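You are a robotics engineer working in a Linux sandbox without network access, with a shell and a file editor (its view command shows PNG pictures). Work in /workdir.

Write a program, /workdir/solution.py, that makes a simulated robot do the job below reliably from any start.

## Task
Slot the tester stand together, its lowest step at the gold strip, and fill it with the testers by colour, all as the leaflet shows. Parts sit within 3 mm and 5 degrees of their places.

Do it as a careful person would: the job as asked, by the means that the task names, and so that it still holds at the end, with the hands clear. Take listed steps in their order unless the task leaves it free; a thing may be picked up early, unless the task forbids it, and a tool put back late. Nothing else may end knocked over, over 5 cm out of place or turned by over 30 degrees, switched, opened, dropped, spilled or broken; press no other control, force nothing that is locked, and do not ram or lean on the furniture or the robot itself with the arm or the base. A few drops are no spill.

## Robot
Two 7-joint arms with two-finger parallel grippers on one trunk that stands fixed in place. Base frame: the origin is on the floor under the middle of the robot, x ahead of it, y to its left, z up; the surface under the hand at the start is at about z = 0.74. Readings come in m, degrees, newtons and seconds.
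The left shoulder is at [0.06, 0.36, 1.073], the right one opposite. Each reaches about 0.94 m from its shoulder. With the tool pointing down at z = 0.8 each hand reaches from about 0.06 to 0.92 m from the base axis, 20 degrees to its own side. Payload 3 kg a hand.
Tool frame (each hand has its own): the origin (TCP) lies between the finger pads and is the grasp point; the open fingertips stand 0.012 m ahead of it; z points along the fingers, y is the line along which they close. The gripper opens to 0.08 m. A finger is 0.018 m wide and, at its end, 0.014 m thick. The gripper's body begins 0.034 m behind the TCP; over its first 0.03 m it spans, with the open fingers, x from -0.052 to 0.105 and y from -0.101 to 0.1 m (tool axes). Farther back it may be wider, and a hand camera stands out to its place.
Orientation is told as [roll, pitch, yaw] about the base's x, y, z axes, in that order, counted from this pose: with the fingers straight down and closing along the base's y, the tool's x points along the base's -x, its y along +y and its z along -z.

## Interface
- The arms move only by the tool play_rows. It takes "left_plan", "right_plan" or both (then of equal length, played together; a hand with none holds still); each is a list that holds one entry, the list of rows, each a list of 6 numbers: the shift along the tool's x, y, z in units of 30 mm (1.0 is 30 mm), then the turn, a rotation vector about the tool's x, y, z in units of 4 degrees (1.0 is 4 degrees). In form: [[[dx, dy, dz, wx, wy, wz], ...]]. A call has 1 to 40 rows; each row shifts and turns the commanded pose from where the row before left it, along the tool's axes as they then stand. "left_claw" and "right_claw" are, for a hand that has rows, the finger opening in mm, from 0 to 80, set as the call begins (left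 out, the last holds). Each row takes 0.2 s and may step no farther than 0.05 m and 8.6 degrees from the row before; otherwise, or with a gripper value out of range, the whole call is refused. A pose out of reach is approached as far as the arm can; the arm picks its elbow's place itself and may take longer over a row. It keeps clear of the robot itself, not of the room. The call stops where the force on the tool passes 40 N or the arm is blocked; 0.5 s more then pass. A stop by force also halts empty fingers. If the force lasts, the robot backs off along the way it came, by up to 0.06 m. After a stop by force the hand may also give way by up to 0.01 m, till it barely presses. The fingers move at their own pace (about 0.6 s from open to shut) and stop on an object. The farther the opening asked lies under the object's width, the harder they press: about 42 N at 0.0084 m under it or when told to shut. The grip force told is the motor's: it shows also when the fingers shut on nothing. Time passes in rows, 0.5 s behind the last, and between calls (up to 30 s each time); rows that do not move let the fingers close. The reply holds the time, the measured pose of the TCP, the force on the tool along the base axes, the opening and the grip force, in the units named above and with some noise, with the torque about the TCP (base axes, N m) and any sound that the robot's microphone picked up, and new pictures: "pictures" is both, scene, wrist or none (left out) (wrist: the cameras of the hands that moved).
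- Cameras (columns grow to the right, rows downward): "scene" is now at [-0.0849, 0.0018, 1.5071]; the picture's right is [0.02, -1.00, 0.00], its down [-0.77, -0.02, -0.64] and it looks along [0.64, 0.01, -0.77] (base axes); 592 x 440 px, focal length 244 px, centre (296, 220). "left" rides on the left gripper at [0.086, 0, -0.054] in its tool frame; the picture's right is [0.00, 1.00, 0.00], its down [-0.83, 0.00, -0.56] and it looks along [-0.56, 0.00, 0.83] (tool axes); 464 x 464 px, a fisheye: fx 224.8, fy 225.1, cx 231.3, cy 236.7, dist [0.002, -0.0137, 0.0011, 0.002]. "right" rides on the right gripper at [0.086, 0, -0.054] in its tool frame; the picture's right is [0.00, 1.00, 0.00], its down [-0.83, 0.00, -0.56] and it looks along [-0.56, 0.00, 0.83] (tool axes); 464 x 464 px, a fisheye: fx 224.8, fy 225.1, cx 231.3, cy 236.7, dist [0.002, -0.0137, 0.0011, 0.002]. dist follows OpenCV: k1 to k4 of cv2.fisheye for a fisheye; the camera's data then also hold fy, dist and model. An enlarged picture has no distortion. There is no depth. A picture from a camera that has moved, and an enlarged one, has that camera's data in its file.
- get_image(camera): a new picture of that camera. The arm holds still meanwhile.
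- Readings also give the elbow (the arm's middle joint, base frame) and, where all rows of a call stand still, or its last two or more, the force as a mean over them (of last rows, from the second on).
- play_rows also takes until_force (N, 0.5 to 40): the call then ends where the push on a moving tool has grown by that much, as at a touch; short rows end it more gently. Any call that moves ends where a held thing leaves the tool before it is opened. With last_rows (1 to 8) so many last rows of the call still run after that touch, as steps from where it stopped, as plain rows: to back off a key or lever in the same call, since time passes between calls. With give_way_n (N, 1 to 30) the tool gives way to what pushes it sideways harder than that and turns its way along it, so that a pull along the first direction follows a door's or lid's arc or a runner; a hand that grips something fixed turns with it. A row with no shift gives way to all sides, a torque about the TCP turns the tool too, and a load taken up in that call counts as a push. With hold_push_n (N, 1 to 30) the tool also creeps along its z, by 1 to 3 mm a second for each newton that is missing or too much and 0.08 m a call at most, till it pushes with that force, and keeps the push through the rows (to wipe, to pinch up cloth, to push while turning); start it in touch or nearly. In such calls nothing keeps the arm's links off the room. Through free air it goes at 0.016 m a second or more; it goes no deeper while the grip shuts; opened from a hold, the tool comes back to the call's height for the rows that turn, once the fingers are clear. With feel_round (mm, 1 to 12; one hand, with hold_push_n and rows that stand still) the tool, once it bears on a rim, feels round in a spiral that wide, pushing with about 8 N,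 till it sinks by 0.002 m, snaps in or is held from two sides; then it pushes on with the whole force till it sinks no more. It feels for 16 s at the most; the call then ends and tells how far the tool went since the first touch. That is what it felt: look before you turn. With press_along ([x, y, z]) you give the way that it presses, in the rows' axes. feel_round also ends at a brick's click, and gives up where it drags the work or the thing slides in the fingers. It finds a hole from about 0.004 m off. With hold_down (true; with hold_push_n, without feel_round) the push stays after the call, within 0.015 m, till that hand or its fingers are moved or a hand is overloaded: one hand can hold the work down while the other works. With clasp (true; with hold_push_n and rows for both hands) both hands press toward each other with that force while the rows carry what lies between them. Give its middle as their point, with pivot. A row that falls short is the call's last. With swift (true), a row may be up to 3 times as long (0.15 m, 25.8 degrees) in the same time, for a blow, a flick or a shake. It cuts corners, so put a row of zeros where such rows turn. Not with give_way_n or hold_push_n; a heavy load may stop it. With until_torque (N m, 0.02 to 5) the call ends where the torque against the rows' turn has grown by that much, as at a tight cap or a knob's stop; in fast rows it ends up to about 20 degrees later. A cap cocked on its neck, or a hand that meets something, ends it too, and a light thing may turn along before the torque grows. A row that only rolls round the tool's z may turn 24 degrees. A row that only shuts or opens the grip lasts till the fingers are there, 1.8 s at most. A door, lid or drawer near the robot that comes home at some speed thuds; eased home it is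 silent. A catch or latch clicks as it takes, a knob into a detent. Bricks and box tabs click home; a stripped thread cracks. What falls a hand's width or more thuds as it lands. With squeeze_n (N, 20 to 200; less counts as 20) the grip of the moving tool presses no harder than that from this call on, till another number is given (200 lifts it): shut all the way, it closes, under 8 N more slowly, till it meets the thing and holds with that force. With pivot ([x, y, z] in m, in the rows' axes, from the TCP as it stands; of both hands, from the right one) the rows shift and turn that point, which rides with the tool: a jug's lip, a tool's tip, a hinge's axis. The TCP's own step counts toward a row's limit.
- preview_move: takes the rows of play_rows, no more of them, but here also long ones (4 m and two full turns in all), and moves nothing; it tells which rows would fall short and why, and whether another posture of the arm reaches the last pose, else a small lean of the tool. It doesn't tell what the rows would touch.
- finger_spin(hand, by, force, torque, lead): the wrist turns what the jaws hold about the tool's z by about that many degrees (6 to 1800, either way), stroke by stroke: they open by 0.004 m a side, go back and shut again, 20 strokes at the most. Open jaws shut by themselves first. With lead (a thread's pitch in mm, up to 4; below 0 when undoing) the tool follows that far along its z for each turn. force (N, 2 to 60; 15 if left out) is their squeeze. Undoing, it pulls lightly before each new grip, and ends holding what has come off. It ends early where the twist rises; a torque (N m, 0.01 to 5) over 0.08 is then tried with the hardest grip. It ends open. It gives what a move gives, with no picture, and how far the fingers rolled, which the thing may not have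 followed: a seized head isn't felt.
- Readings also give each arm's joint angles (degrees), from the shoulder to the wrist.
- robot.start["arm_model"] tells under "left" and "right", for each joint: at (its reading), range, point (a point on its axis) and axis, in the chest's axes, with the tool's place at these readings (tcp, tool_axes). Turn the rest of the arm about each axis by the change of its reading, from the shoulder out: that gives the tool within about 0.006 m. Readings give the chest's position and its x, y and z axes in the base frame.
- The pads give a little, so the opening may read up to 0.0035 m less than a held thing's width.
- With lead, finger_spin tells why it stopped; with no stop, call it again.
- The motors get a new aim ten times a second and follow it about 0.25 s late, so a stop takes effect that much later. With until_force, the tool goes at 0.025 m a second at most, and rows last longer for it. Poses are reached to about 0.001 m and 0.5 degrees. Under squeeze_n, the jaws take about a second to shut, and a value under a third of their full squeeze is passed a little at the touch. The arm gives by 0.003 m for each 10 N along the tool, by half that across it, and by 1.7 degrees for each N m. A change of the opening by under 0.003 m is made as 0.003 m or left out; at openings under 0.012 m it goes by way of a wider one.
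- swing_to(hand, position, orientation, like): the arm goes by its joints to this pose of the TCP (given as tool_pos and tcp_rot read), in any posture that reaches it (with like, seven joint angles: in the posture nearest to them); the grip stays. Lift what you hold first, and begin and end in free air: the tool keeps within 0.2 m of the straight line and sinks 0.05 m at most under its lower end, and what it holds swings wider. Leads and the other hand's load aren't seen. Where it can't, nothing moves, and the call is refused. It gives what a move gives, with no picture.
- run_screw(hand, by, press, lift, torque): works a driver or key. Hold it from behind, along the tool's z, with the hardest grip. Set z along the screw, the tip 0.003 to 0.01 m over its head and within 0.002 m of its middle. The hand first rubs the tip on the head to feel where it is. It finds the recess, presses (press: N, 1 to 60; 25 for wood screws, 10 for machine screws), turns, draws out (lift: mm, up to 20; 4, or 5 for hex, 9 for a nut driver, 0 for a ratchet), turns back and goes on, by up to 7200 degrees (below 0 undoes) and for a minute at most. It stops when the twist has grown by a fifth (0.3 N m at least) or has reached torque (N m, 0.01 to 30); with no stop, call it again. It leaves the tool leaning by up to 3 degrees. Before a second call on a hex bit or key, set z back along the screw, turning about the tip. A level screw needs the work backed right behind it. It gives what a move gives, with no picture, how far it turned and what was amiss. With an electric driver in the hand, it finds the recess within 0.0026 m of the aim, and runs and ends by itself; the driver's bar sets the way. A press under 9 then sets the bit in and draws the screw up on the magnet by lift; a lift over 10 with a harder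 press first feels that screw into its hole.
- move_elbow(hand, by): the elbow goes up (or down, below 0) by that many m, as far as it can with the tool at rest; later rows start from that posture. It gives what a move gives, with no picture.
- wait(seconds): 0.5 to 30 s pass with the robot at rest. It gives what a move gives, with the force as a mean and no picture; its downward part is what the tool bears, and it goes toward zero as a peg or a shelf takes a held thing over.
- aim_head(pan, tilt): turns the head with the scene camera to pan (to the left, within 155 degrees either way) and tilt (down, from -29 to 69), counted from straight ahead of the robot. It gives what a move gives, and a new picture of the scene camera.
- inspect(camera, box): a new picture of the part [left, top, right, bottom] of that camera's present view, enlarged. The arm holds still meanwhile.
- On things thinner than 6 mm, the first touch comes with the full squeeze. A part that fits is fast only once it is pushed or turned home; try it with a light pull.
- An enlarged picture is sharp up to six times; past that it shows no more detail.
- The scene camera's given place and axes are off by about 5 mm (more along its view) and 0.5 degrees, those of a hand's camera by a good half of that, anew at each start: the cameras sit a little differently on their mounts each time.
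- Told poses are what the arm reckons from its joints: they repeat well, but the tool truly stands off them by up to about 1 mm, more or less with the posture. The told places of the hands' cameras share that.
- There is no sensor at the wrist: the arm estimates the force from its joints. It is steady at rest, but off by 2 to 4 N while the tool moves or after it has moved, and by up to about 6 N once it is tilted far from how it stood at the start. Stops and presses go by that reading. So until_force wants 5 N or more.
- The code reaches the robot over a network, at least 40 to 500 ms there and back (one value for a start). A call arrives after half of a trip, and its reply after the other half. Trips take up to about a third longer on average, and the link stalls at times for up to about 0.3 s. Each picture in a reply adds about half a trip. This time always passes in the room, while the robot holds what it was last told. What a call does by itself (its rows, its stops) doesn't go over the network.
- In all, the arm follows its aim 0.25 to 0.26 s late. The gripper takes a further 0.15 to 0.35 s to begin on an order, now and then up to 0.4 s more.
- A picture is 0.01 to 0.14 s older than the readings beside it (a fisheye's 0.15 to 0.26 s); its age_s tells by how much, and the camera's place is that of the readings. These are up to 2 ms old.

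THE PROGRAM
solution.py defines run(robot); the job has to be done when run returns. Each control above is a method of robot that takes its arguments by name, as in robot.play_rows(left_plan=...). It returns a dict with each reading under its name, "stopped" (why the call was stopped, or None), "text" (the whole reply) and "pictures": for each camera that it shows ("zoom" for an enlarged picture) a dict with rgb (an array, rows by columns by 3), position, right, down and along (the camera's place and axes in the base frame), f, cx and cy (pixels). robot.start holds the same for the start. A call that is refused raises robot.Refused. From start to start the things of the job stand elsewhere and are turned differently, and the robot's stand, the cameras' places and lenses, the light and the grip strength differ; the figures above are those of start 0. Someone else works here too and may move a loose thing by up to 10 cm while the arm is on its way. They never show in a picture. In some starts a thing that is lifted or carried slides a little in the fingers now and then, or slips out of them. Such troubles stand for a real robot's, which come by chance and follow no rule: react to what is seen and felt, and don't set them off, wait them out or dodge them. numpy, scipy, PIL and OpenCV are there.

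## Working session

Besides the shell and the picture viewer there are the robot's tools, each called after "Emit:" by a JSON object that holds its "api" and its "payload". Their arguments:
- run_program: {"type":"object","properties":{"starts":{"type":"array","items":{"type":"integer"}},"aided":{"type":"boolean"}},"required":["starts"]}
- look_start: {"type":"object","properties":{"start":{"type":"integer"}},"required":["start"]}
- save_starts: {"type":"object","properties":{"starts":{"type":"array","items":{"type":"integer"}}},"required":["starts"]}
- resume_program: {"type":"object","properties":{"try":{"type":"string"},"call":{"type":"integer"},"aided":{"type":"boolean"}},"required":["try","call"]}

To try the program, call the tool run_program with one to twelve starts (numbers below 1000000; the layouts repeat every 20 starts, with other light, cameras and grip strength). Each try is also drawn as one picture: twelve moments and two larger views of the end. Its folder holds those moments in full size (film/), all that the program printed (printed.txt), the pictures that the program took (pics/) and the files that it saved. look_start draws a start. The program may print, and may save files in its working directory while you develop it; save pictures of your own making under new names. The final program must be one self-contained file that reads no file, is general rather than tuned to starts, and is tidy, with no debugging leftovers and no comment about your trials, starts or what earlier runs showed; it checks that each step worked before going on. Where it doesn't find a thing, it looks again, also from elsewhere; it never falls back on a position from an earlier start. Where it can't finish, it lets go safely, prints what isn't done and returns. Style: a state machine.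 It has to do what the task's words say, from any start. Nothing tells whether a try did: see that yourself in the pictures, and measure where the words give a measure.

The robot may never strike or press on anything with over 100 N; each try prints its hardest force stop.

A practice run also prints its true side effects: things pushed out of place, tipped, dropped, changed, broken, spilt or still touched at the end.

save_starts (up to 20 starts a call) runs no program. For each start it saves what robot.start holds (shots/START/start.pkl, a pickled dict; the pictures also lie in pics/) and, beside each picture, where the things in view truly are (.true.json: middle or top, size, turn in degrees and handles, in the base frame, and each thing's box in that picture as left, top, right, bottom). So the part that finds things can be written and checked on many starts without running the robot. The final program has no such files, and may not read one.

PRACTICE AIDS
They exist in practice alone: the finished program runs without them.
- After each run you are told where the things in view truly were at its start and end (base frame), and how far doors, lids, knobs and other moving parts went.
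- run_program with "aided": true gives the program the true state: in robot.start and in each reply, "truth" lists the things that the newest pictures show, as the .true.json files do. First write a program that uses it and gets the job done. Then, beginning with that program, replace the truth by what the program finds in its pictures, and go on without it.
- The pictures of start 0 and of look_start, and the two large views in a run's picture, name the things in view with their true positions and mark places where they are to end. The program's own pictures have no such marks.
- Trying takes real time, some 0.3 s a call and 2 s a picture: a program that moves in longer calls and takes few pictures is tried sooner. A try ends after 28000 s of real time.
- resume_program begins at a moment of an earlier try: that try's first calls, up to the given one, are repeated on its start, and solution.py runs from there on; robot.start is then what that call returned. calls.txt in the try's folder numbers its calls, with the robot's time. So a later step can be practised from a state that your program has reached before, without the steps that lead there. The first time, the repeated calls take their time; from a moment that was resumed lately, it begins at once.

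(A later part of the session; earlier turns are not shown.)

```bash
cd /workdir && cat src/20_vision.py src/25_finding.py
```

```text
# ---------------------------------------------------------------------------------------------------
# Pictures
# ---------------------------------------------------------------------------------------------------

TABLE_RGB = np.array([116, 140, 165], np.float32) / 255
# Hue, saturation and brightness of each material, once a picture is balanced on the table's blue.
COLOURS = {
    "table": (210, 0.30, 0.60), "shade": (212, 0.30, 0.38), "wood": (39, 0.40, 0.68), "walnut": (23, 0.37, 0.32),
    "rack": (31, 0.48, 0.42), "sign": (110, 0.18, 0.20), "white": (60, 0.04, 0.80), "grey": (60, 0.04, 0.50),
    "yellow": (45, 0.69, 0.72), "green": (112, 0.32, 0.58), "pink": (340, 0.29, 0.72), "purple": (264, 0.44, 0.52),
    "teal": (178, 0.55, 0.52), "black": (220, 0.06, 0.21), "brown": (17, 0.52, 0.33), "red": (2, 0.63, 0.50),
    "orange": (28, 0.70, 0.72), "blue": (228, 0.55, 0.48),
}


def sample(image, pixels):
    """The image's values at an array of pixels with three axes; 0 outside."""
    pixels = np.clip(pixels, -1e4, 1e4).astype(np.float32)
    return cv2.remap(image, pixels[..., 0], pixels[..., 1], cv2.INTER_LINEAR)


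class View:
    """A picture, with the pose of its camera and the solids of the hand that carries it."""

    def __init__(self, picture, correction=np.eye(4), hand=()):
        self.rgb = np.asarray(picture["rgb"], np.float32) / 255
        axes = np.array([picture["right"], picture["down"], picture["along"]], float).T
        self.told = frame(np.array(picture["position"]) * 1000, Rotation.from_matrix(axes).as_matrix())
        self.pose = self.told @ correction
        self.focal = np.array([picture["f"], picture.get("fy", picture["f"])], float)
        self.centre = np.array([picture["cx"], picture["cy"]], float)
        self.distortion = picture["dist"] if picture.get("model") == "fisheye" else None
        self.size = np.array(self.rgb.shape[1::-1])
        self.hand = list(hand)

    @property
    def eye(self):
        return self.pose[:3, 3]

    def project(self, points):
        """Pixels of points that are given in the camera's axes."""
        if self.distortion is None:
            return self.centre + self.focal * points[..., :2] / np.maximum(points[..., 2:], 1e-3)
        radius = np.maximum(np.hypot(points[..., 0], points[..., 1]), 1e-9)
        angle = np.minimum(np.arctan2(radius, points[..., 2]), 1.5)
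        bent = angle * (1 + sum(k * angle ** (2 * i + 2) for i, k in enumerate(self.distortion)))
        return self.centre + self.focal * points[..., :2] * (bent / radius)[..., None]

    def pixels(self, points):
        return self.project(apply(inverse(self.pose), points))

    def contains(self, pixels, margin=3):
        inside = ((pixels > margin) & (pixels < self.size - 1 - margin)).all(-1)
        if self.distortion is not None:
            inside &= np.linalg.norm(pixels - self.centre, axis=-1) < self.size[0] / 2 + 14 - margin
        return inside

    def shows(self, points, blockers):
        """Which of the points are in sight."""
        seen = sample(self.free, self.pixels(points)[None])[0] > 0.99
        for solid in blockers:
            seen &= ~solid.hides(self.eye, points + unit(self.eye - points), grow=-0.2)
        return seen

    def share(self, materials):
        return sum(self.materials[name] for name in materials) * self.free

    @cached_property
    def free(self):
        """1 where the picture shows the room, 0 where it shows the hand or nothing."""
        mask = self.contains(grid(*map(np.arange, self.size)), 0).reshape(self.size).T.astype(np.uint8).copy()
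        for solid in self.hand:
            points = solid.skin(8)
            for piece in np.array_split(points[np.argsort(self.pixels(points)[:, 0])], 1 + len(points) // 150):
                cv2.fillConvexPoly(mask, cv2.convexHull(self.pixels(piece).round().astype(np.int32)), 0)
        return cv2.erode(mask, np.ones((7, 7), np.uint8)).astype(np.float32)

    @cached_property
    def gradient(self):
        """The change of each colour along x and y, as a share of the brightness round about."""
        smooth, level = (cv2.GaussianBlur(self.rgb, (0, 0), blur) for blur in (0.8, 6))
        return [cv2.Sobel(smooth, cv2.CV_32F, dx, 1 - dx, scale=1 / 8) / (level + 0.12) for dx in (1, 0)]

    @cached_property
    def balanced(self):
        """The picture scaled so that the table has its own blue."""
        pixels = self.pixels(grid(np.arange(300, 800, 8), np.arange(-550, 550, 8), [TABLE_Z]))[None]
        seen = sample(self.rgb, pixels)[sample(self.free, pixels) > 0.99]
        blueness = (seen[:, 2] - seen[:, 0]) / (seen.sum(1) + 0.1)
        if len(seen) < 30:
            return self.rgb
        table = seen[blueness > np.percentile(blueness, 90) - 0.045]
        return cv2.GaussianBlur(self.rgb, (0, 0), 0.6) * TABLE_RGB / np.median(table, 0)

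    @cached_property
    def materials(self):
        """For each material, how likely each pixel shows it."""
        hue, saturation, brightness = cv2.split(cv2.cvtColor(self.balanced.astype(np.float32), cv2.COLOR_RGB2HSV))
        hue, brightness = np.radians(hue), np.log(brightness + 0.04)
        likely = {}
        for name, (h, s, v) in COLOURS.items():
            off_hue = 2 * saturation * s * (1 - np.cos(hue - np.float32(np.radians(h)))) / 0.055 ** 2
            off_rest = ((saturation - s) / (0.05 + 0.1 * s)) ** 2 + ((brightness - np.float32(np.log(v + 0.04))) / 0.24) ** 2
            likely[name] = (1 + (off_hue + off_rest) / 8) ** -5
        total = sum(likely.values()) + 0.002
        return {name: (value / total).astype(np.float32) for name, value in likely.items()}


# ---------------------------------------------------------------------------------------------------
# Measuring things, by their edges
# ---------------------------------------------------------------------------------------------------

@dataclass
class Fit:
    pose: np.ndarray
    quality: float  # the share of the expected edges that the pictures show
    count: int      # how many edge samples were expected


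def edge_profiles(view, pixels, normals, reach):
    """The strength (0 to 1) of edges found across each expected edge, and their exact offsets."""
    offsets = np.arange(-reach - 1, reach + 2)
    line = pixels[:, None] + offsets[:, None] * normals[:, None]
    tangents = normals[:, ::-1] * (1, -1)
    gx, gy = (sum(sample(part, line + along * tangents[:, None]) for along in (-1.5, 0, 1.5)) / 3 for part in view.gradient)
    across, along = (np.linalg.norm(gx * way[:, :1, None] + gy * way[:, 1:, None], axis=-1) for way in (normals, tangents))
    before, here, after = across[:, :-2], across[:, 1:-1], across[:, 2:]
    clean = np.maximum(here - 1.5 * along[:, 1:-1], 0) ** 2
    strength = clean / (clean + 0.025 ** 2) * (here > before) * (here >= after) * view.contains(line[:, 1:-1])
    return strength, offsets[1:-1] + 0.5 * (after - before) / np.maximum(2 * here - before - after, 1e-9)


def gather_edges(shape, views, placing, guess, spread, blockers):
    """For the shape's edges in sight: how they move with each unknown, and the edges found near them."""
    found = []
    for view in views:
        to_camera = placing(guess, view)
        points, tangents = shape.edges(inverse(to_camera)[:3, 3])
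        pixels = view.project(apply(to_camera, points))
        ways = view.project(apply(to_camera, points + 0.1 * tangents)) - pixels
        lengths = np.linalg.norm(ways, axis=1)
        seen = view.contains(pixels) & (lengths * np.linalg.norm(apply(to_camera, points), axis=1) > 0.02 * view.focal[0])
        in_room = apply(view.pose @ to_camera, points)
        for solid in list(blockers) + view.hand:
            seen &= ~solid.hides(view.eye, in_room + 1.0 * unit(view.eye - in_room), grow=-0.2)
        if seen.any():
            points, pixels, normals = points[seen], pixels[seen], unit(ways[seen, ::-1] * (1, -1))
            slopes = [((view.project(apply(placing(guess + 0.01 * step, view), points)) - pixels) * normals).sum(1) * 100
                      for step in np.eye(len(guess))]
            found.append((view, pixels, normals, np.array(slopes).T))
    if not found:
        return None
    slopes = np.concatenate([item[3] for item in found])
    reach = int(np.clip(2.2 * np.percentile(np.linalg.norm(slopes * spread, axis=1), 85), 5, 60))
    profiles = [edge_profiles(view, pixels, normals, reach) for view, pixels, normals, _ in found]
    return slopes, np.concatenate([p[0] for p in profiles]), np.concatenate([p[1] for p in profiles])


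def best_jump(slopes, strength, spread, guess, prior):
    """The change of the unknowns that lays most expected edges on found ones, by narrowing random trials."""
    random = np.random.default_rng(0)
    chosen = random.permutation(len(slopes))[:450]
    slopes, strength, reach = slopes[chosen], strength[chosen].astype(np.float32), strength.shape[1] // 2
    width = max(1.0, 0.2 * np.median(np.linalg.norm(slopes * spread, axis=1)))
    seeds, scatter = np.zeros((1, len(spread))), spread
    for _ in range(5):
        trials = seeds[random.integers(len(seeds), size=2500)] + random.normal(size=(2500, len(spread))) * scatter
        trials = np.concatenate([seeds, trials])
        padded = np.pad(strength, ((0, 0), (int(3 * width) + 2,) * 2))
        near = np.max([np.roll(padded, k, 1) * np.exp(-0.5 * (k / width) ** 2)
                       for k in range(-int(2.5 * width), int(2.5 * width) + 1)], 0)
        columns = np.clip((trials @ slopes.T + reach + int(3 * width) + 2.5).astype(int), 0, near.shape[1] - 1)
        scores = near[np.arange(len(slopes)), columns].mean(1) - 0.002 * (((guess + trials) / prior) ** 2).sum(1)
        seeds = trials[np.argsort(-scores)[:25]]
        scatter, width = scatter * 0.45, max(0.9, width * 0.7)
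    return seeds[0]


def fit_edges(shape, views, placing, prior, blockers=(), jumps=2):
    """Fit unknowns, expected near 0 within prior, where placing(unknowns, view) puts the shape in a camera."""
    prior = np.maximum(np.array(prior, float), 1e-4)
    guess, quality, count = np.zeros(len(prior)), 0.0, 0
    for stage, share in enumerate([1, 0.4][:jumps] + [0, 0]):
        edges = gather_edges(shape, views, placing, guess, prior * share, blockers)
        if edges is None or len(edges[0]) < 12:
            return guess, 0.0, 0
        slopes, strength, offsets = edges
        change = best_jump(slopes, strength, prior * share, guess, prior) if share else np.zeros(len(prior))
        for width in (1.5, 1.0, 0.8, 0.7, 0.7):
            misses = offsets - (slopes @ change)[:, None]
            match = strength * np.exp(-0.5 * (misses / width) ** 2)
            weights, misses = match.max(1), misses[np.arange(len(match)), match.argmax(1)]
            weighted = slopes.T * weights * min(1, 400 / len(weights))  # samples along an edge err alike
            change += np.linalg.solve(weighted @ slopes + np.diag(prior ** -2.0),
                                      weighted @ misses - (guess + change) / prior ** 2)
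        guess, quality, count = guess + change, float(((np.abs(misses) < 1.0) & (weights > 0.15)).mean()), len(misses)
    return guess, quality, count


def fit_pose(shape, views, pose, prior, blockers=(), pivot=np.eye(4), jumps=2):
    """Measure a thing expected at pose; prior tells how far it may be off along and about the pivot's axes."""
    def placed(change):
        return pose @ pivot @ nudge(change) @ inverse(pivot)

    change, quality, count = fit_edges(shape, views, lambda change, view: inverse(view.pose) @ placed(change),
                                       prior, blockers, jumps)
    return Fit(placed(change), quality, count)


# ---------------------------------------------------------------------------------------------------
# Finding things, by colour first
# ---------------------------------------------------------------------------------------------------

TABLE_AREA = (150, 1000, -700, 750)
CELL = 4.0


@dataclass
class Looks:
    """How a thing shows on the table: patches of (materials, weight, points) that count for or against it."""
    shape: Shape
    rest: np.ndarray  # the shape's pose over its spot on the table
    yaws: range
    patches: list

    def __post_init__(self):
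        self.patches = [(names.split(), weight, np.array(points, float)) for names, weight, points in self.patches]

    def matches(self, view, area, count):
        """The spots within the area where the patches suit a picture best."""
        rim = int(max(np.hypot(*points[:, :2].T).max() for _, _, points in self.patches) / CELL) + 2
        xs, ys = (np.arange(low - rim * CELL, high + rim * CELL, CELL) for low, high in (area[:2], area[2:]))
        rows, columns = len(xs) - 2 * rim, len(ys) - 2 * rim
        scores = np.zeros((len(self.yaws), rows, columns), np.float32)
        for materials, weight, points in self.patches:
            for z in np.unique(points[:, 2]):
                pixels = view.pixels(grid(xs, ys, [TABLE_Z + z])).reshape(len(xs), len(ys), 2)
                layer = sample(view.share(materials), pixels) * np.float32(weight / len(points))
                for score, yaw in zip(scores, self.yaws):
                    for i, j in (apply(turn(z=yaw), points[points[:, 2] == z])[:, :2] / CELL).round().astype(int) + rim:
                        score += layer[i:i + rows, j:j + columns]
        best, best_yaw = scores.max(0), scores.argmax(0)
        for _ in range(count):
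            i, j = np.unravel_index(best.argmax(), best.shape)
            if best[i, j] > 0.2:
                yield shift(xs[i + rim], ys[j + rim], TABLE_Z) @ turn(z=self.yaws[best_yaw[i, j]])
            cv2.circle(best, (int(j), int(i)), int(30 / CELL), -1, -1)

    def score(self, views, spot, blockers):
        """How well the patches suit all the pictures, leaving out what is hidden."""
        total = 0.0
        for materials, weight, points in self.patches:
            points = apply(spot, points)
            shares = np.concatenate([sample(view.share(materials), view.pixels(points)[None])[0][view.shows(points, blockers)]
                                     for view in views])
            total += weight * shares.sum() / max(len(shares), 0.5 * len(points))
        return total

    def find(self, views, blockers, area=TABLE_AREA, count=3):
        """All likely places, the best first, as (merit, pose); none of them overlaps a blocker."""
        spots, found = [spot for view in views for spot in self.matches(view, area, count)], []
        scored = sorted(((self.score(views, spot, blockers), spot) for spot in spots), key=lambda item: -item[0])
        for score, spot in scored:
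            skin = apply(spot @ self.rest, self.shape.skin)
            known = any(np.linalg.norm((spot @ self.rest - pose)[:3, 3]) < 20 for _, pose in found)
            if score > 0.25 and not known and np.mean(clearance(skin[:, None], blockers) < 0) < 0.15:
                fit = fit_pose(self.shape, views, spot @ self.rest, (5, 5, 0, 0, 0, 2.5 * (len(self.yaws) > 1)), blockers,
                               pivot=inverse(self.rest))
                found.append((score * fit.quality, fit.pose))
        return sorted(found, key=lambda item: -item[0])


def slab(x0, x1, y0, y1, z, step=22):
    return grid(*[np.linspace(a, b, int((b - a) / step) + 1) for a, b in ((x0, x1), (y0, y1))], [z])


def border(x, y, z):
    points = slab(-x, x, -y, y, z)
    return points[(np.abs(points[:, :2]) > (x - 1, y - 1)).any(1)]


def rings(radius, heights, count=6):
    return [(*point, z) for z in heights for point in circle(radius, count)]


def shelf_looks(shape):
    rails = np.r_[slab(-120, 120, -22, -22, 12, 16), slab(-120, 120, 22, 22, 12, 16), slab(-100, 100, 0, 0, 12)]
    return Looks(shape, np.eye(4), range(-90, 90, 4), [("wood yellow", 1, rails), ("wood yellow", -0.7, border(134, 36, 12))])


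def tester_looks(shape, materials):
    if shape is POT:
        inside, around = rings(13, (20, 40)) + rings(5, (40,)), rings(34, (20, 40), 10)
    else:
        inside, around = rings(7, (8, 48)) + rings(2, (76, 83)), rings(27, (8, 48, 83), 8)
    return Looks(shape, np.eye(4), range(1), [(materials, 1.2, inside), (materials, -1, around)])


def loaded_rack():
    shape = Shape().add(RACK, np.eye(4))
    for part, slot in RACK_SLOTS:
        shape.add(part, slot)
    return shape


PLINTH_LOOKS = Looks(PLINTH, shift(z=26), range(-180, 180, 5), [
    ("walnut brown", 0.7, slab(-125, 125, -85, 102, 26, 30)), ("walnut brown", -0.6, border(150, 127, 26)),
    ("yellow wood orange", 0.4, slab(-80, 80, -105, -105, 26))])
RACK_LOOKS = Looks(loaded_rack(), shift(z=20), range(-180, 180, 5), [
    ("sign black", 0.6, grid(range(-115, 116, 23), [-75], [35, 60, 108])),
    ("rack wood walnut", 0.5, slab(-125, 125, -50, 85, 20, 30)), ("table shade", -0.5, border(127, 87, 20)),
    ("sign black", -0.6, grid([-140, 140], [-75], [35, 60, 108]))])
LEAFLET_LOOKS = Looks(LEAFLET, np.eye(4), range(-30, 31, 5), [
    ("white grey", 0.6, apply(LEAFLET_FACE, np.r_[grid([0], range(-200, 201, 25), [8]), grid([0], [-205, 205], [30, 60, 90])])),
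    ("white grey", -0.6, slab(-14, -14, -200, 200, 0)), ("table shade", 0.2, grid([-10, 10, 30], [-235, 235], [0])),
    ("table shade", -1, apply(LEAFLET_FACE, grid([0], range(-200, 201, 40), [30, 90]))),
    ("walnut brown wood rack sign", 0.5, apply(LEAFLET_FACE, grid([0], range(-180, -39, 20), [45, 60, 75])))])


def shelf_kind(views, pose):
    """The shelf whose pockets suit the pictures best."""
    def quality(pockets, radius):
        rims = Shape()
        for x in pockets:
            rims.rim(circle(radius, 32, (x, 0)), 12)
        return fit_pose(rims, views, pose, (1, 1, 0, 0, 0, 0), jumps=0).quality

    return POT_SHELF if quality(POT_POCKETS, 21) > quality(BOTTLE_POCKETS, 14.85) else BOTTLE_SHELF
```

```bash
cd /workdir && cat src/30_kinematics.py src/40_arms.py
```

```text
# ---------------------------------------------------------------------------------------------------
# The hand and the arm as geometry
# ---------------------------------------------------------------------------------------------------

DOWN = turn(y=180)  # the tool with its fingers straight down, closing along y, its camera toward -x
PALM = [box(-18, 18, -101, 101, -105, -34), box(-52, -18, -17, 17, -81, -45)]
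CAMERA_AND_WRIST = [box(75, 110, -13, 13, -81, -47), box(18, 85, -13, 13, -102, -72), cylinder(90, -150, -108)]


def fingers(opening):
    return [box(-9, 9, side * opening / 2, side * (opening / 2 + thickness), *span)
            for side in (-1, 1) for thickness, span in ((14.5, (-12, 12)), (21, (-22, -12)), (26, (-34, -22)))]


@cache
def hand_skin(opening):
    return np.concatenate([solid.skin(7) for solid in fingers(opening)] + [solid.skin(12) for solid in PALM + CAMERA_AND_WRIST])


def tool_pose(position, yaw=0.0, lean=0.0):
    """The tool pointing down, turned by yaw, with the hand leaning toward its camera's side."""
    return shift(*position) @ turn(z=yaw) @ turn(y=-lean) @ DOWN


class Chain:
    """An arm's joints; works on many postures at once."""
    LIMB_RADIUS = 68

    def __init__(self, model, chest):
        self.rest = np.array(model["at"], float)
        self.axes = unit(model["axis"]) @ chest[:3, :3].T
        self.points = apply(chest, np.array(model["point"]) * 1000)
        self.low, self.high = np.array(model["range"], float).T
        axes = Rotation.from_matrix(np.array(model["tool_axes"]).T).as_matrix()
        self.tool = chest @ frame(np.array(model["tcp"]) * 1000, axes)
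        self.shoulder = self.points[0]

    def forward(self, joints):
        """The tool's poses, and each joint's axis and point."""
        pose = np.tile(np.eye(4), (len(joints), 1, 1))
        axes, points = [], []
        for axis, point, angle in zip(self.axes, self.points, np.radians(joints - self.rest).T):
            axes.append(pose[:, :3, :3] @ axis)
            points.append(pose[:, :3, :3] @ point + pose[:, :3, 3])
            step = np.tile(np.eye(4), (len(joints), 1, 1))
            step[:, :3, :3] = Rotation.from_rotvec(angle[:, None] * axis).as_matrix()
            step[:, :3, 3] = point - step[:, :3, :3] @ point
            pose = pose @ step
        return pose @ self.tool, np.stack(axes, 1), np.stack(points, 1)

    def limbs(self, joints):
        """The middles of balls that fill the forearm and the wrist."""
        _, _, points = self.forward(joints)
        return points[:, 3, None] + (points[:, 4] - points[:, 3])[:, None] * np.linspace(0, 1, 7)[:, None]

    def first_guess(self, poses):
        """Elbow-up postures that face the poses, with the last joint turned to suit them."""
        offset = poses[:, :3, 3] - 200 * poses[:, :3, 2] - self.shoulder
        joints = np.tile([0.0, 25, 0, 95, 0, 60, 0], (len(poses), 1))
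        joints[:, 0] = np.degrees(np.arctan2(offset[:, 1], offset[:, 0])) * np.sign(self.axes[0, 2])
        tools, axes, _ = self.forward(joints)
        across = np.cross(tools[:, :3, 1], poses[:, :3, 1])
        roll = np.degrees(np.arctan2((across * axes[:, 6]).sum(1), (tools[:, :3, 1] * poses[:, :3, 1]).sum(1)))
        middle = (self.low[6] + self.high[6]) / 2
        joints[:, 6] = (roll - middle + 180) % 360 - 180 + middle
        return joints

    def solve(self, poses, guess=None):
        """Postures for the poses, and for each the room (degrees) left to the joints' ends; below 0 if out of reach."""
        poses = np.asarray(poses)
        joints = self.first_guess(poses) if guess is None else np.array(np.broadcast_to(guess, (len(poses), 7)))
        low = np.maximum(self.low, [-180, -180, -180, 30, -180, -180, -360])
        for step in range(30):
            tools, axes, points = self.forward(joints)
            twist = Rotation.from_matrix(poses[:, :3, :3] @ tools[:, :3, :3].transpose(0, 2, 1)).as_rotvec()
            error = np.c_[(poses[:, :3, 3] - tools[:, :3, 3]) / 300, twist]
            jacobian = np.concatenate([np.cross(axes, tools[:, None, :3, 3] - points) / 300, axes], 2)
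            solver = jacobian @ np.linalg.inv(jacobian.transpose(0, 2, 1) @ jacobian + 0.002 * np.eye(6))
            crowding = np.maximum(low + 25 - joints, 0) - np.maximum(joints + 25 - self.high, 0)
            wish = np.radians(0.8 * crowding - joints * [0, 0, 0.25, 0, 0.05, 0, 0])[..., None] * (step < 24)
            change = wish + solver @ (error[..., None] - jacobian.transpose(0, 2, 1) @ wish)
            joints += np.clip(np.degrees(change[..., 0]), -20, 20)
        room = np.minimum(joints - low, self.high - joints).min(1)
        return joints, np.where(np.abs(error).max(1) < 0.003, room, -99.0)

# ---------------------------------------------------------------------------------------------------
# Driving the robot
# ---------------------------------------------------------------------------------------------------

class Link:
    """The robot's controls, and its latest readings."""

    def __init__(self, robot):
        self.robot, self.reply = robot, robot.start

    def call(self, control, **arguments):
        self.reply = getattr(self.robot, control)(**arguments)
        return self.reply

    def close_up(self, points):
        """The part of the scene picture that shows the points, enlarged."""
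        whole = View(self.reply["pictures"]["scene"])
        pixels = np.clip(whole.pixels(points), 0, whole.size)
        frame_box = [int(value) for value in (*pixels.min(0), *pixels.max(0))]
        return self.robot.inspect(camera="scene", box=frame_box)["pictures"]["zoom"]


class Arm:
    """One arm: its readings, its moves, its camera and what it holds."""

    def __init__(self, link, side):
        start = link.robot.start
        chest = frame(np.array(start["chest position"]) * 1000, np.array(start["chest axes"]).T)
        self.link, self.side = link, side
        self.chain = Chain(start["arm_model"][side], chest)
        self.aim = self.pose
        self.camera_correction = np.eye(4)

    def reading(self, name):
        return np.array(self.link.reply[f"{self.side}_{name}"], float)

    @property
    def pose(self):
        axes = Rotation.from_euler("xyz", self.reading("tcp_rot"), degrees=True).as_matrix()
        return frame(self.reading("tool_pos") * 1000, axes) @ DOWN

    @property
    def joints(self):
        return self.reading("joint angles")

    @property
    def gap(self):
        return float(self.reading("finger_gap")) * 1000

    def play(self, rows, opening=None, **options):
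        """Play rows of changes in mm and degrees; tells whether they ran to their end."""
        if opening is not None:
            options[f"{self.side}_claw"] = float(opening)
        rows = (np.array(rows) / (30, 30, 30, 4, 4, 4)).tolist()
        return not self.link.call("play_rows", **{f"{self.side}_plan": [rows]}, **options)["stopped"]

    def glide(self, *poses, step=45, rest=0, **options):
        """Go through the poses in straight lines; tells whether nothing stopped the tool."""
        rows, here = [], self.aim
        for pose in poses:
            change = change_of(inverse(here) @ pose)
            count = int(max(np.linalg.norm(change[:3]) / step, np.linalg.norm(change[3:]) / 8)) + 1
            stations = [nudge(change * k / count) for k in range(count + 1)]
            rows += [change_of(inverse(a) @ b) for a, b in zip(stations, stations[1:])]
            here = pose
        rows += [np.zeros(6)] * rest
        through = all(self.play(rows[k:k + 40], **options) for k in range(0, len(rows), 40))
        self.note_arrival(here)
        return through

    def set_fingers(self, opening):
        self.play([np.zeros(6)], opening)

    def press(self, force, **options):
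        """Push straight down with a force."""
        self.play([np.zeros(6)] * 3, hold_push_n=force, press_along=(-self.aim[2, :3]).tolist(), **options)
        self.aim = self.pose

    def swing(self, pose, joints):
        """Go by the joints to a pose in free air."""
        angles = Rotation.from_matrix((pose @ inverse(DOWN))[:3, :3]).as_euler("xyz", degrees=True)
        reply = self.link.call("swing_to", hand=self.side, position=(pose[:3, 3] / 1000).tolist(),
                               orientation=angles.tolist(), like=np.array(joints).tolist())
        self.note_arrival(pose)
        return not reply["stopped"]

    def note_arrival(self, pose):
        """Rows go on from the pose last commanded, unless the tool was kept from it."""
        miss = change_of(inverse(pose) @ self.pose)
        self.aim = pose if np.linalg.norm(miss[:3]) < 1.5 and np.linalg.norm(miss[3:]) < 0.8 else self.pose

    def look(self, *poses, **options):
        """Go through the poses, come to rest and take a picture."""
        self.glide(*poses, rest=2, pictures="wrist", **options)
        return View(self.link.reply["pictures"][self.side], self.camera_correction,
                    moved(fingers(self.gap) + PALM, self.pose))
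```

```bash
cd /workdir && cat src/50_world.py src/60_planning.py
```

```text
# ---------------------------------------------------------------------------------------------------
# The things of the job, and where they are
# ---------------------------------------------------------------------------------------------------

# The leaflet's steps from the top one down, each from left to right as seen from the gold strip.
LEAFLET_ROWS = (
    ("spray", SPRAY, BOTTLE_POCKETS, ("pink", "purple", "teal", "black")),
    ("dropper", DROPPER, BOTTLE_POCKETS, ("brown", "red", "orange", "blue")),
    ("pot", POT, POT_POCKETS, ("white", "yellow", "green")),
)
TESTER_MATERIALS = {"black": "black sign", "brown": "brown walnut"}
POCKET_FLOOR = 3


@dataclass
class Grip:
    tool: np.ndarray  # the tool's pose in the thing's frame
    width: float      # the gap between the fingers when they hold it
    opening: float    # the gap while they go round it
    cost: float = 0.0


@dataclass(eq=False)
class Thing:
    name: str
    shape: Shape
    looks: Looks = None
    grips: list = ()
    turns: tuple = (0,)       # turns about its upright axis that leave it the same
    seat: np.ndarray = None   # its place on the plinth
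    depth: float = 0.0        # how far it slides down into that place
    supports: tuple = ()      # the things that take it there
    parent: object = None     # the plinth, the rack or the arm that bears it; None on the table
    local: np.ndarray = None  # its pose on the parent; None while it is not found
    failures: int = 0

    @property
    def pose(self):
        return self.local if self.parent is None else self.parent.pose @ self.local

    @property
    def is_round(self):
        return isinstance(self.shape, Turned)

    def set(self, pose, parent=None):
        self.parent, self.local = parent, pose if parent is None else inverse(parent.pose) @ pose


def make_parts(plinth):
    """The stand's parts, in the order in which they go on."""
    cheek_grips = [Grip(tool_pose((24, 0, 76), 0, 20), 9, 26), Grip(tool_pose((24, 0, 76), 0, 30), 9, 26, 0.3),
                   Grip(tool_pose((24, 0, 76), 180, -24), 9, 26, 1.0)]
    cheeks = tuple(Thing(f"{side} cheek", CHEEK, None, cheek_grips, (0,), shift(x, 5) @ turn(z=90), 14, (plinth,))
                   for side, x in (("left", -CHEEK_X), ("right", CHEEK_X)))
    brace_grips = [Grip(tool_pose((-50, 0, 33), 0, lean), 6, 24, abs(lean) / 50) for lean in (0, 12, -10)]
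    brace = Thing("cross brace", BRACE, None, brace_grips, (0, 180), shift(0, 10, 12), 40, cheeks)
    sign_grips = [Grip(tool_pose((-55, 0, 98), 0, 20), 6, 24)]
    sign = Thing("header sign", SIGN, None, sign_grips, (0, 180), shift(0, 92, 99), 36, cheeks)
    shelves = []
    for name, (middle, height) in zip(("pot shelf", "middle shelf", "top shelf"), STEPS):
        shape, webs = (POT_SHELF, (-32, 32)) if name == "pot shelf" else (BOTTLE_SHELF, (0, -50, 50))
        grips = [Grip(tool_pose((x, 0, 16.5), 90), 26.5, 35, abs(x) / 100) for x in webs]
        shelves.append(Thing(name, shape, shelf_looks(shape), grips, (0, 180), shift(0, middle + 5, height), 12, cheeks))
    return [*cheeks, brace, *shelves, sign]


def make_testers(shelves):
    """The testers, in the order in which they go in."""
    testers = []
    for (kind, shape, pockets, colours), shelf in zip(LEAFLET_ROWS, shelves[::-1]):
        height, width = (31, 39.5) if shape is POT else (69.5, 18.5)
        grips = [Grip(tool_pose((0, 0, height), 0, lean), width, width + 13, abs(lean - 20) / 40) for lean in (20, 28, 10, 0)]
        for x, colour in zip(pockets, colours):
            testers.append(Thing(f"{colour} {kind}", shape, tester_looks(shape, TESTER_MATERIALS.get(colour, colour)), grips,
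                                 tuple(range(0, 360, 15)), shelf.seat @ shift(x, 0, POCKET_FLOOR), 12 - POCKET_FLOOR, (shelf,)))
    return testers


class World:
    """What is known of the table, kept up to date from the pictures."""

    def __init__(self):
        self.plinth = Thing("plinth", PLINTH, PLINTH_LOOKS)
        self.rack = Thing("rack", RACK, RACK_LOOKS)
        self.leaflet = Thing("leaflet", LEAFLET, LEAFLET_LOOKS)
        self.parts = make_parts(self.plinth)
        self.cheeks, self.brace, self.shelves, self.sign = self.parts[:2], self.parts[2], self.parts[3:6], self.parts[6]
        self.testers = make_testers(self.shelves)
        self.things = [self.plinth, self.rack, self.leaflet] + self.parts + self.testers

    def children(self, parent):
        return [thing for thing in self.things if thing.parent is parent and thing.local is not None]

    def solids(self, without=()):
        return [solid for thing in self.things if thing.local is not None and thing not in without
                for solid in moved(thing.shape.solids, thing.pose)]

    def fit_group(self, members, root, views, prior, jumps=2):
        """Measure the pose of root by the edges of members, which are root itself or things that it bears."""
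        shape = Shape()
        for member in members:
            shape.add(member.shape, inverse(root.pose) @ member.pose)
        return fit_pose(shape, views, root.pose, prior, self.solids(members), jumps=jumps)

    def measure(self, thing, views, within=5.0):
        """Measure a thing that stands on the table, with all that it bears."""
        if thing.is_round:
            return fit_pose(thing.shape, views, thing.pose, (within, within, 0, 0, 0, 0), self.solids([thing]))
        members = [thing] + [child for child in self.children(thing) if not child.is_round]
        return self.fit_group(members, thing, views, (within, within, 0, 0, 0, 0.4 * within))

    def find(self, thing, views, area=TABLE_AREA):
        """Look for a thing on the table; tells whether it was found."""
        found = thing.looks.find(views, self.solids([thing] + self.children(thing)), area)
        if thing in self.shelves:
            found = [(merit, pose) for merit, pose in found if shelf_kind(views, pose) is thing.shape]
        if not found or found[0][0] < 0.3:
            return False
        thing.set(found[0][1])
        if thing is self.rack:
            for part, (_, slot) in zip([*self.cheeks, self.brace, self.sign], RACK_SLOTS):
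                if part.local is None:
                    part.parent, part.local = thing, slot
        return True

    def track(self, thing, view):
        """Follow a thing that stands on the table in a new picture; tells whether the picture shows it."""
        fit = self.measure(thing, [view])
        if fit.count < 25:
            return False
        blockers = self.solids([thing] + self.children(thing))
        if fit.quality > 0.5 and (not thing.is_round or thing.looks.score([view], fit.pose, blockers) > 0.3):
            thing.set(fit.pose)
            return True
        x, y = thing.pose[:2, 3]
        return self.find(thing, [view], (x - 130, x + 130, y - 130, y + 130))

    def track_around(self, point, view, target):
        """Follow the target and what stands near the point; tells whether the picture shows the target."""
        shown = target is None or self.track(target, view)
        for thing in self.children(None):
            if thing not in (target, self.leaflet) and np.linalg.norm(thing.pose[:2, 3] - point[:2]) < 200:
                self.track(thing, view)
        return shown

# ---------------------------------------------------------------------------------------------------
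# Planning: which arm, which grip, which way
# ---------------------------------------------------------------------------------------------------

LEAST_ROOM = 5.0    # degrees to a joint's end
LEAST_GAP = 3.0     # between the hand and what it must not touch
SEAT_TURNS = {0: 0.0, 12: 0.15, -12: 0.15, 24: 0.4, -24: 0.4}  # a tester goes in with the camera toward the gold strip


def raised(pose, height):
    return shift(z=height) @ pose


def distance(a, b):
    return float(np.linalg.norm(a[:3, 3] - b[:3, 3]))


def spread(points, poses):
    return points @ poses[:, :3, :3].transpose(0, 2, 1) + poses[:, None, :3, 3]


@dataclass
class Plan:
    """One thing's way: the arm takes it, turned by turn, with the grip, and sets it at the goal."""
    thing: Thing
    arm: Arm
    grip: Grip
    turn: float
    goal: np.ndarray = None  # on the plinth if seating, else in the base frame
    seating: bool = False

    @property
    def pick(self):
        return self.thing.pose @ turn(z=self.turn) @ self.grip.tool


class Planner:
    def __init__(self, world, arms):
        self.world, self.arms = world, arms

    def room(self, arm, poses):
        """The joints' room at each pose and on the way down to it, and the postures there."""
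        poses = np.array(poses)
        joints, room = arm.chain.solve(np.concatenate([poses, raised(poses, 120)]))
        return room.reshape(2, -1).min(0), joints[:len(poses)]

    def rate(self, arm, poses, opening, solids):
        """How well the arm can work at each pose, from 0 to 2; far below 0 where it can't."""
        room, joints = self.room(arm, poses)
        merits, reached = np.full(len(room), -99.0), room > LEAST_ROOM
        if reached.any():
            skins = spread(hand_skin(opening), np.array(poses)[reached])
            gaps = np.minimum(clearance(skins, solids), skins[..., 2].min(1) - TABLE_Z + 12)
            gaps = np.minimum(gaps, clearance(arm.chain.limbs(joints[reached]), solids) - Chain.LIMB_RADIUS)
            merits[reached] = np.where(gaps > LEAST_GAP, np.minimum(room[reached], 30) / 30 + np.minimum(gaps, 15) / 15, -99)
        return merits

    def seat_goals(self, thing):
        """The poses on the plinth in which a thing may be seated, with their costs."""
        if thing.is_round:
            return [(thing.seat @ turn(z=90 + yaw), cost) for yaw, cost in SEAT_TURNS.items()]
        return [(thing.seat @ turn(z=yaw), yaw / 600) for yaw in thing.turns]

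    def plan(self, thing, arms, goals, seating=False, ignoring=()):
        """The best plan that brings a thing to one of the goals, or None."""
        solids = self.world.solids([thing, *ignoring])
        base = self.world.plinth.pose if seating else np.eye(4)
        best, best_merit = None, -10
        for arm in arms:
            for grip in thing.grips:
                picks = [thing.pose @ turn(z=yaw) @ grip.tool for yaw in thing.turns]
                swings = np.array([np.linalg.norm(change_of(inverse(arm.aim) @ pick)[3:]) for pick in picks])
                takes = self.rate(arm, picks, grip.opening, solids) - swings / 500
                if takes.max() < -10:
                    continue
                puts = np.zeros(1)
                if goals:
                    puts = self.rate(arm, [base @ goal @ grip.tool for goal, _ in goals], grip.opening, solids)
                    puts -= [cost for _, cost in goals]
                merit = takes.max() + puts.max() - grip.cost - distance(arm.aim, picks[0]) / 3000
                if merit > best_merit:
                    goal = goals[puts.argmax()][0] if goals else None
                    best, best_merit = Plan(thing, arm, grip, thing.turns[takes.argmax()], goal, seating), merit
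        return best

    def plan_seating(self, thing, arms=None, ignoring=()):
        return self.plan(thing, arms or self.arms, self.seat_goals(thing), True, ignoring)

    def plan_held(self, thing):
        """The best way to seat a thing as it sits in the fingers, or None."""
        arm, grip, goals = thing.parent, thing.grips[0], self.seat_goals(thing)
        poses = [self.world.plinth.pose @ goal @ inverse(thing.local) for goal, _ in goals]
        merits = self.rate(arm, poses, grip.opening, self.world.solids([thing])) - [cost for _, cost in goals]
        return Plan(thing, arm, grip, 0, goals[merits.argmax()][0], True) if merits.max() > -10 else None

    def is_clear(self, plan):
        return self.rate(plan.arm, [plan.pick], plan.grip.opening, self.world.solids([plan.thing]))[0] > -10

    def route(self, arm, goal):
        """The lowest clear way over to the goal: the pose to rise to, and the (pose, posture) of each swing."""
        held = self.world.children(arm)
        skin = np.concatenate([hand_skin(round(arm.gap))[::3]] + [apply(thing.local, thing.shape.skin) for thing in held])
        solids = self.world.solids(held)
        for other in self.arms:
            if other is not arm:
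                solids += moved(fingers(other.gap) + PALM + CAMERA_AND_WRIST, other.pose)
        shares = np.linspace(0, 1, 25)
        margins = 18 + 17 * np.minimum(1, 5 * np.minimum(shares, 1 - shares))
        for height in range(int(min(arm.aim[2, 3], goal[2, 3])), 1250, 25):
            start, end = (raised(pose, max(0, height - pose[2, 3])) for pose in (arm.aim, goal))
            first, last = arm.chain.solve([start], arm.joints)[0][0], arm.chain.solve([end])[0][0]
            joints = first + shares[:, None] * (last - first)
            tools = arm.chain.forward(joints)[0]
            skins = spread(skin, tools)
            gaps = np.minimum(clearance(skins, solids), skins[..., 2].min(1) - TABLE_Z)
            gaps = np.minimum(gaps, clearance(arm.chain.limbs(joints), solids) - Chain.LIMB_RADIUS + 10)
            if (gaps > margins).all():
                break
        line = start[:3, 3] + shares[:, None] * (end[:3, 3] - start[:3, 3])
        strays = np.linalg.norm(tools[:, :3, 3] - line, axis=1).max() > 150
        sinks = tools[:, 2, 3].min() < min(start[2, 3], end[2, 3]) - 35
        return start, [(tools[12], joints[12])] * int(strays or sinks) + [(end, last)]
```

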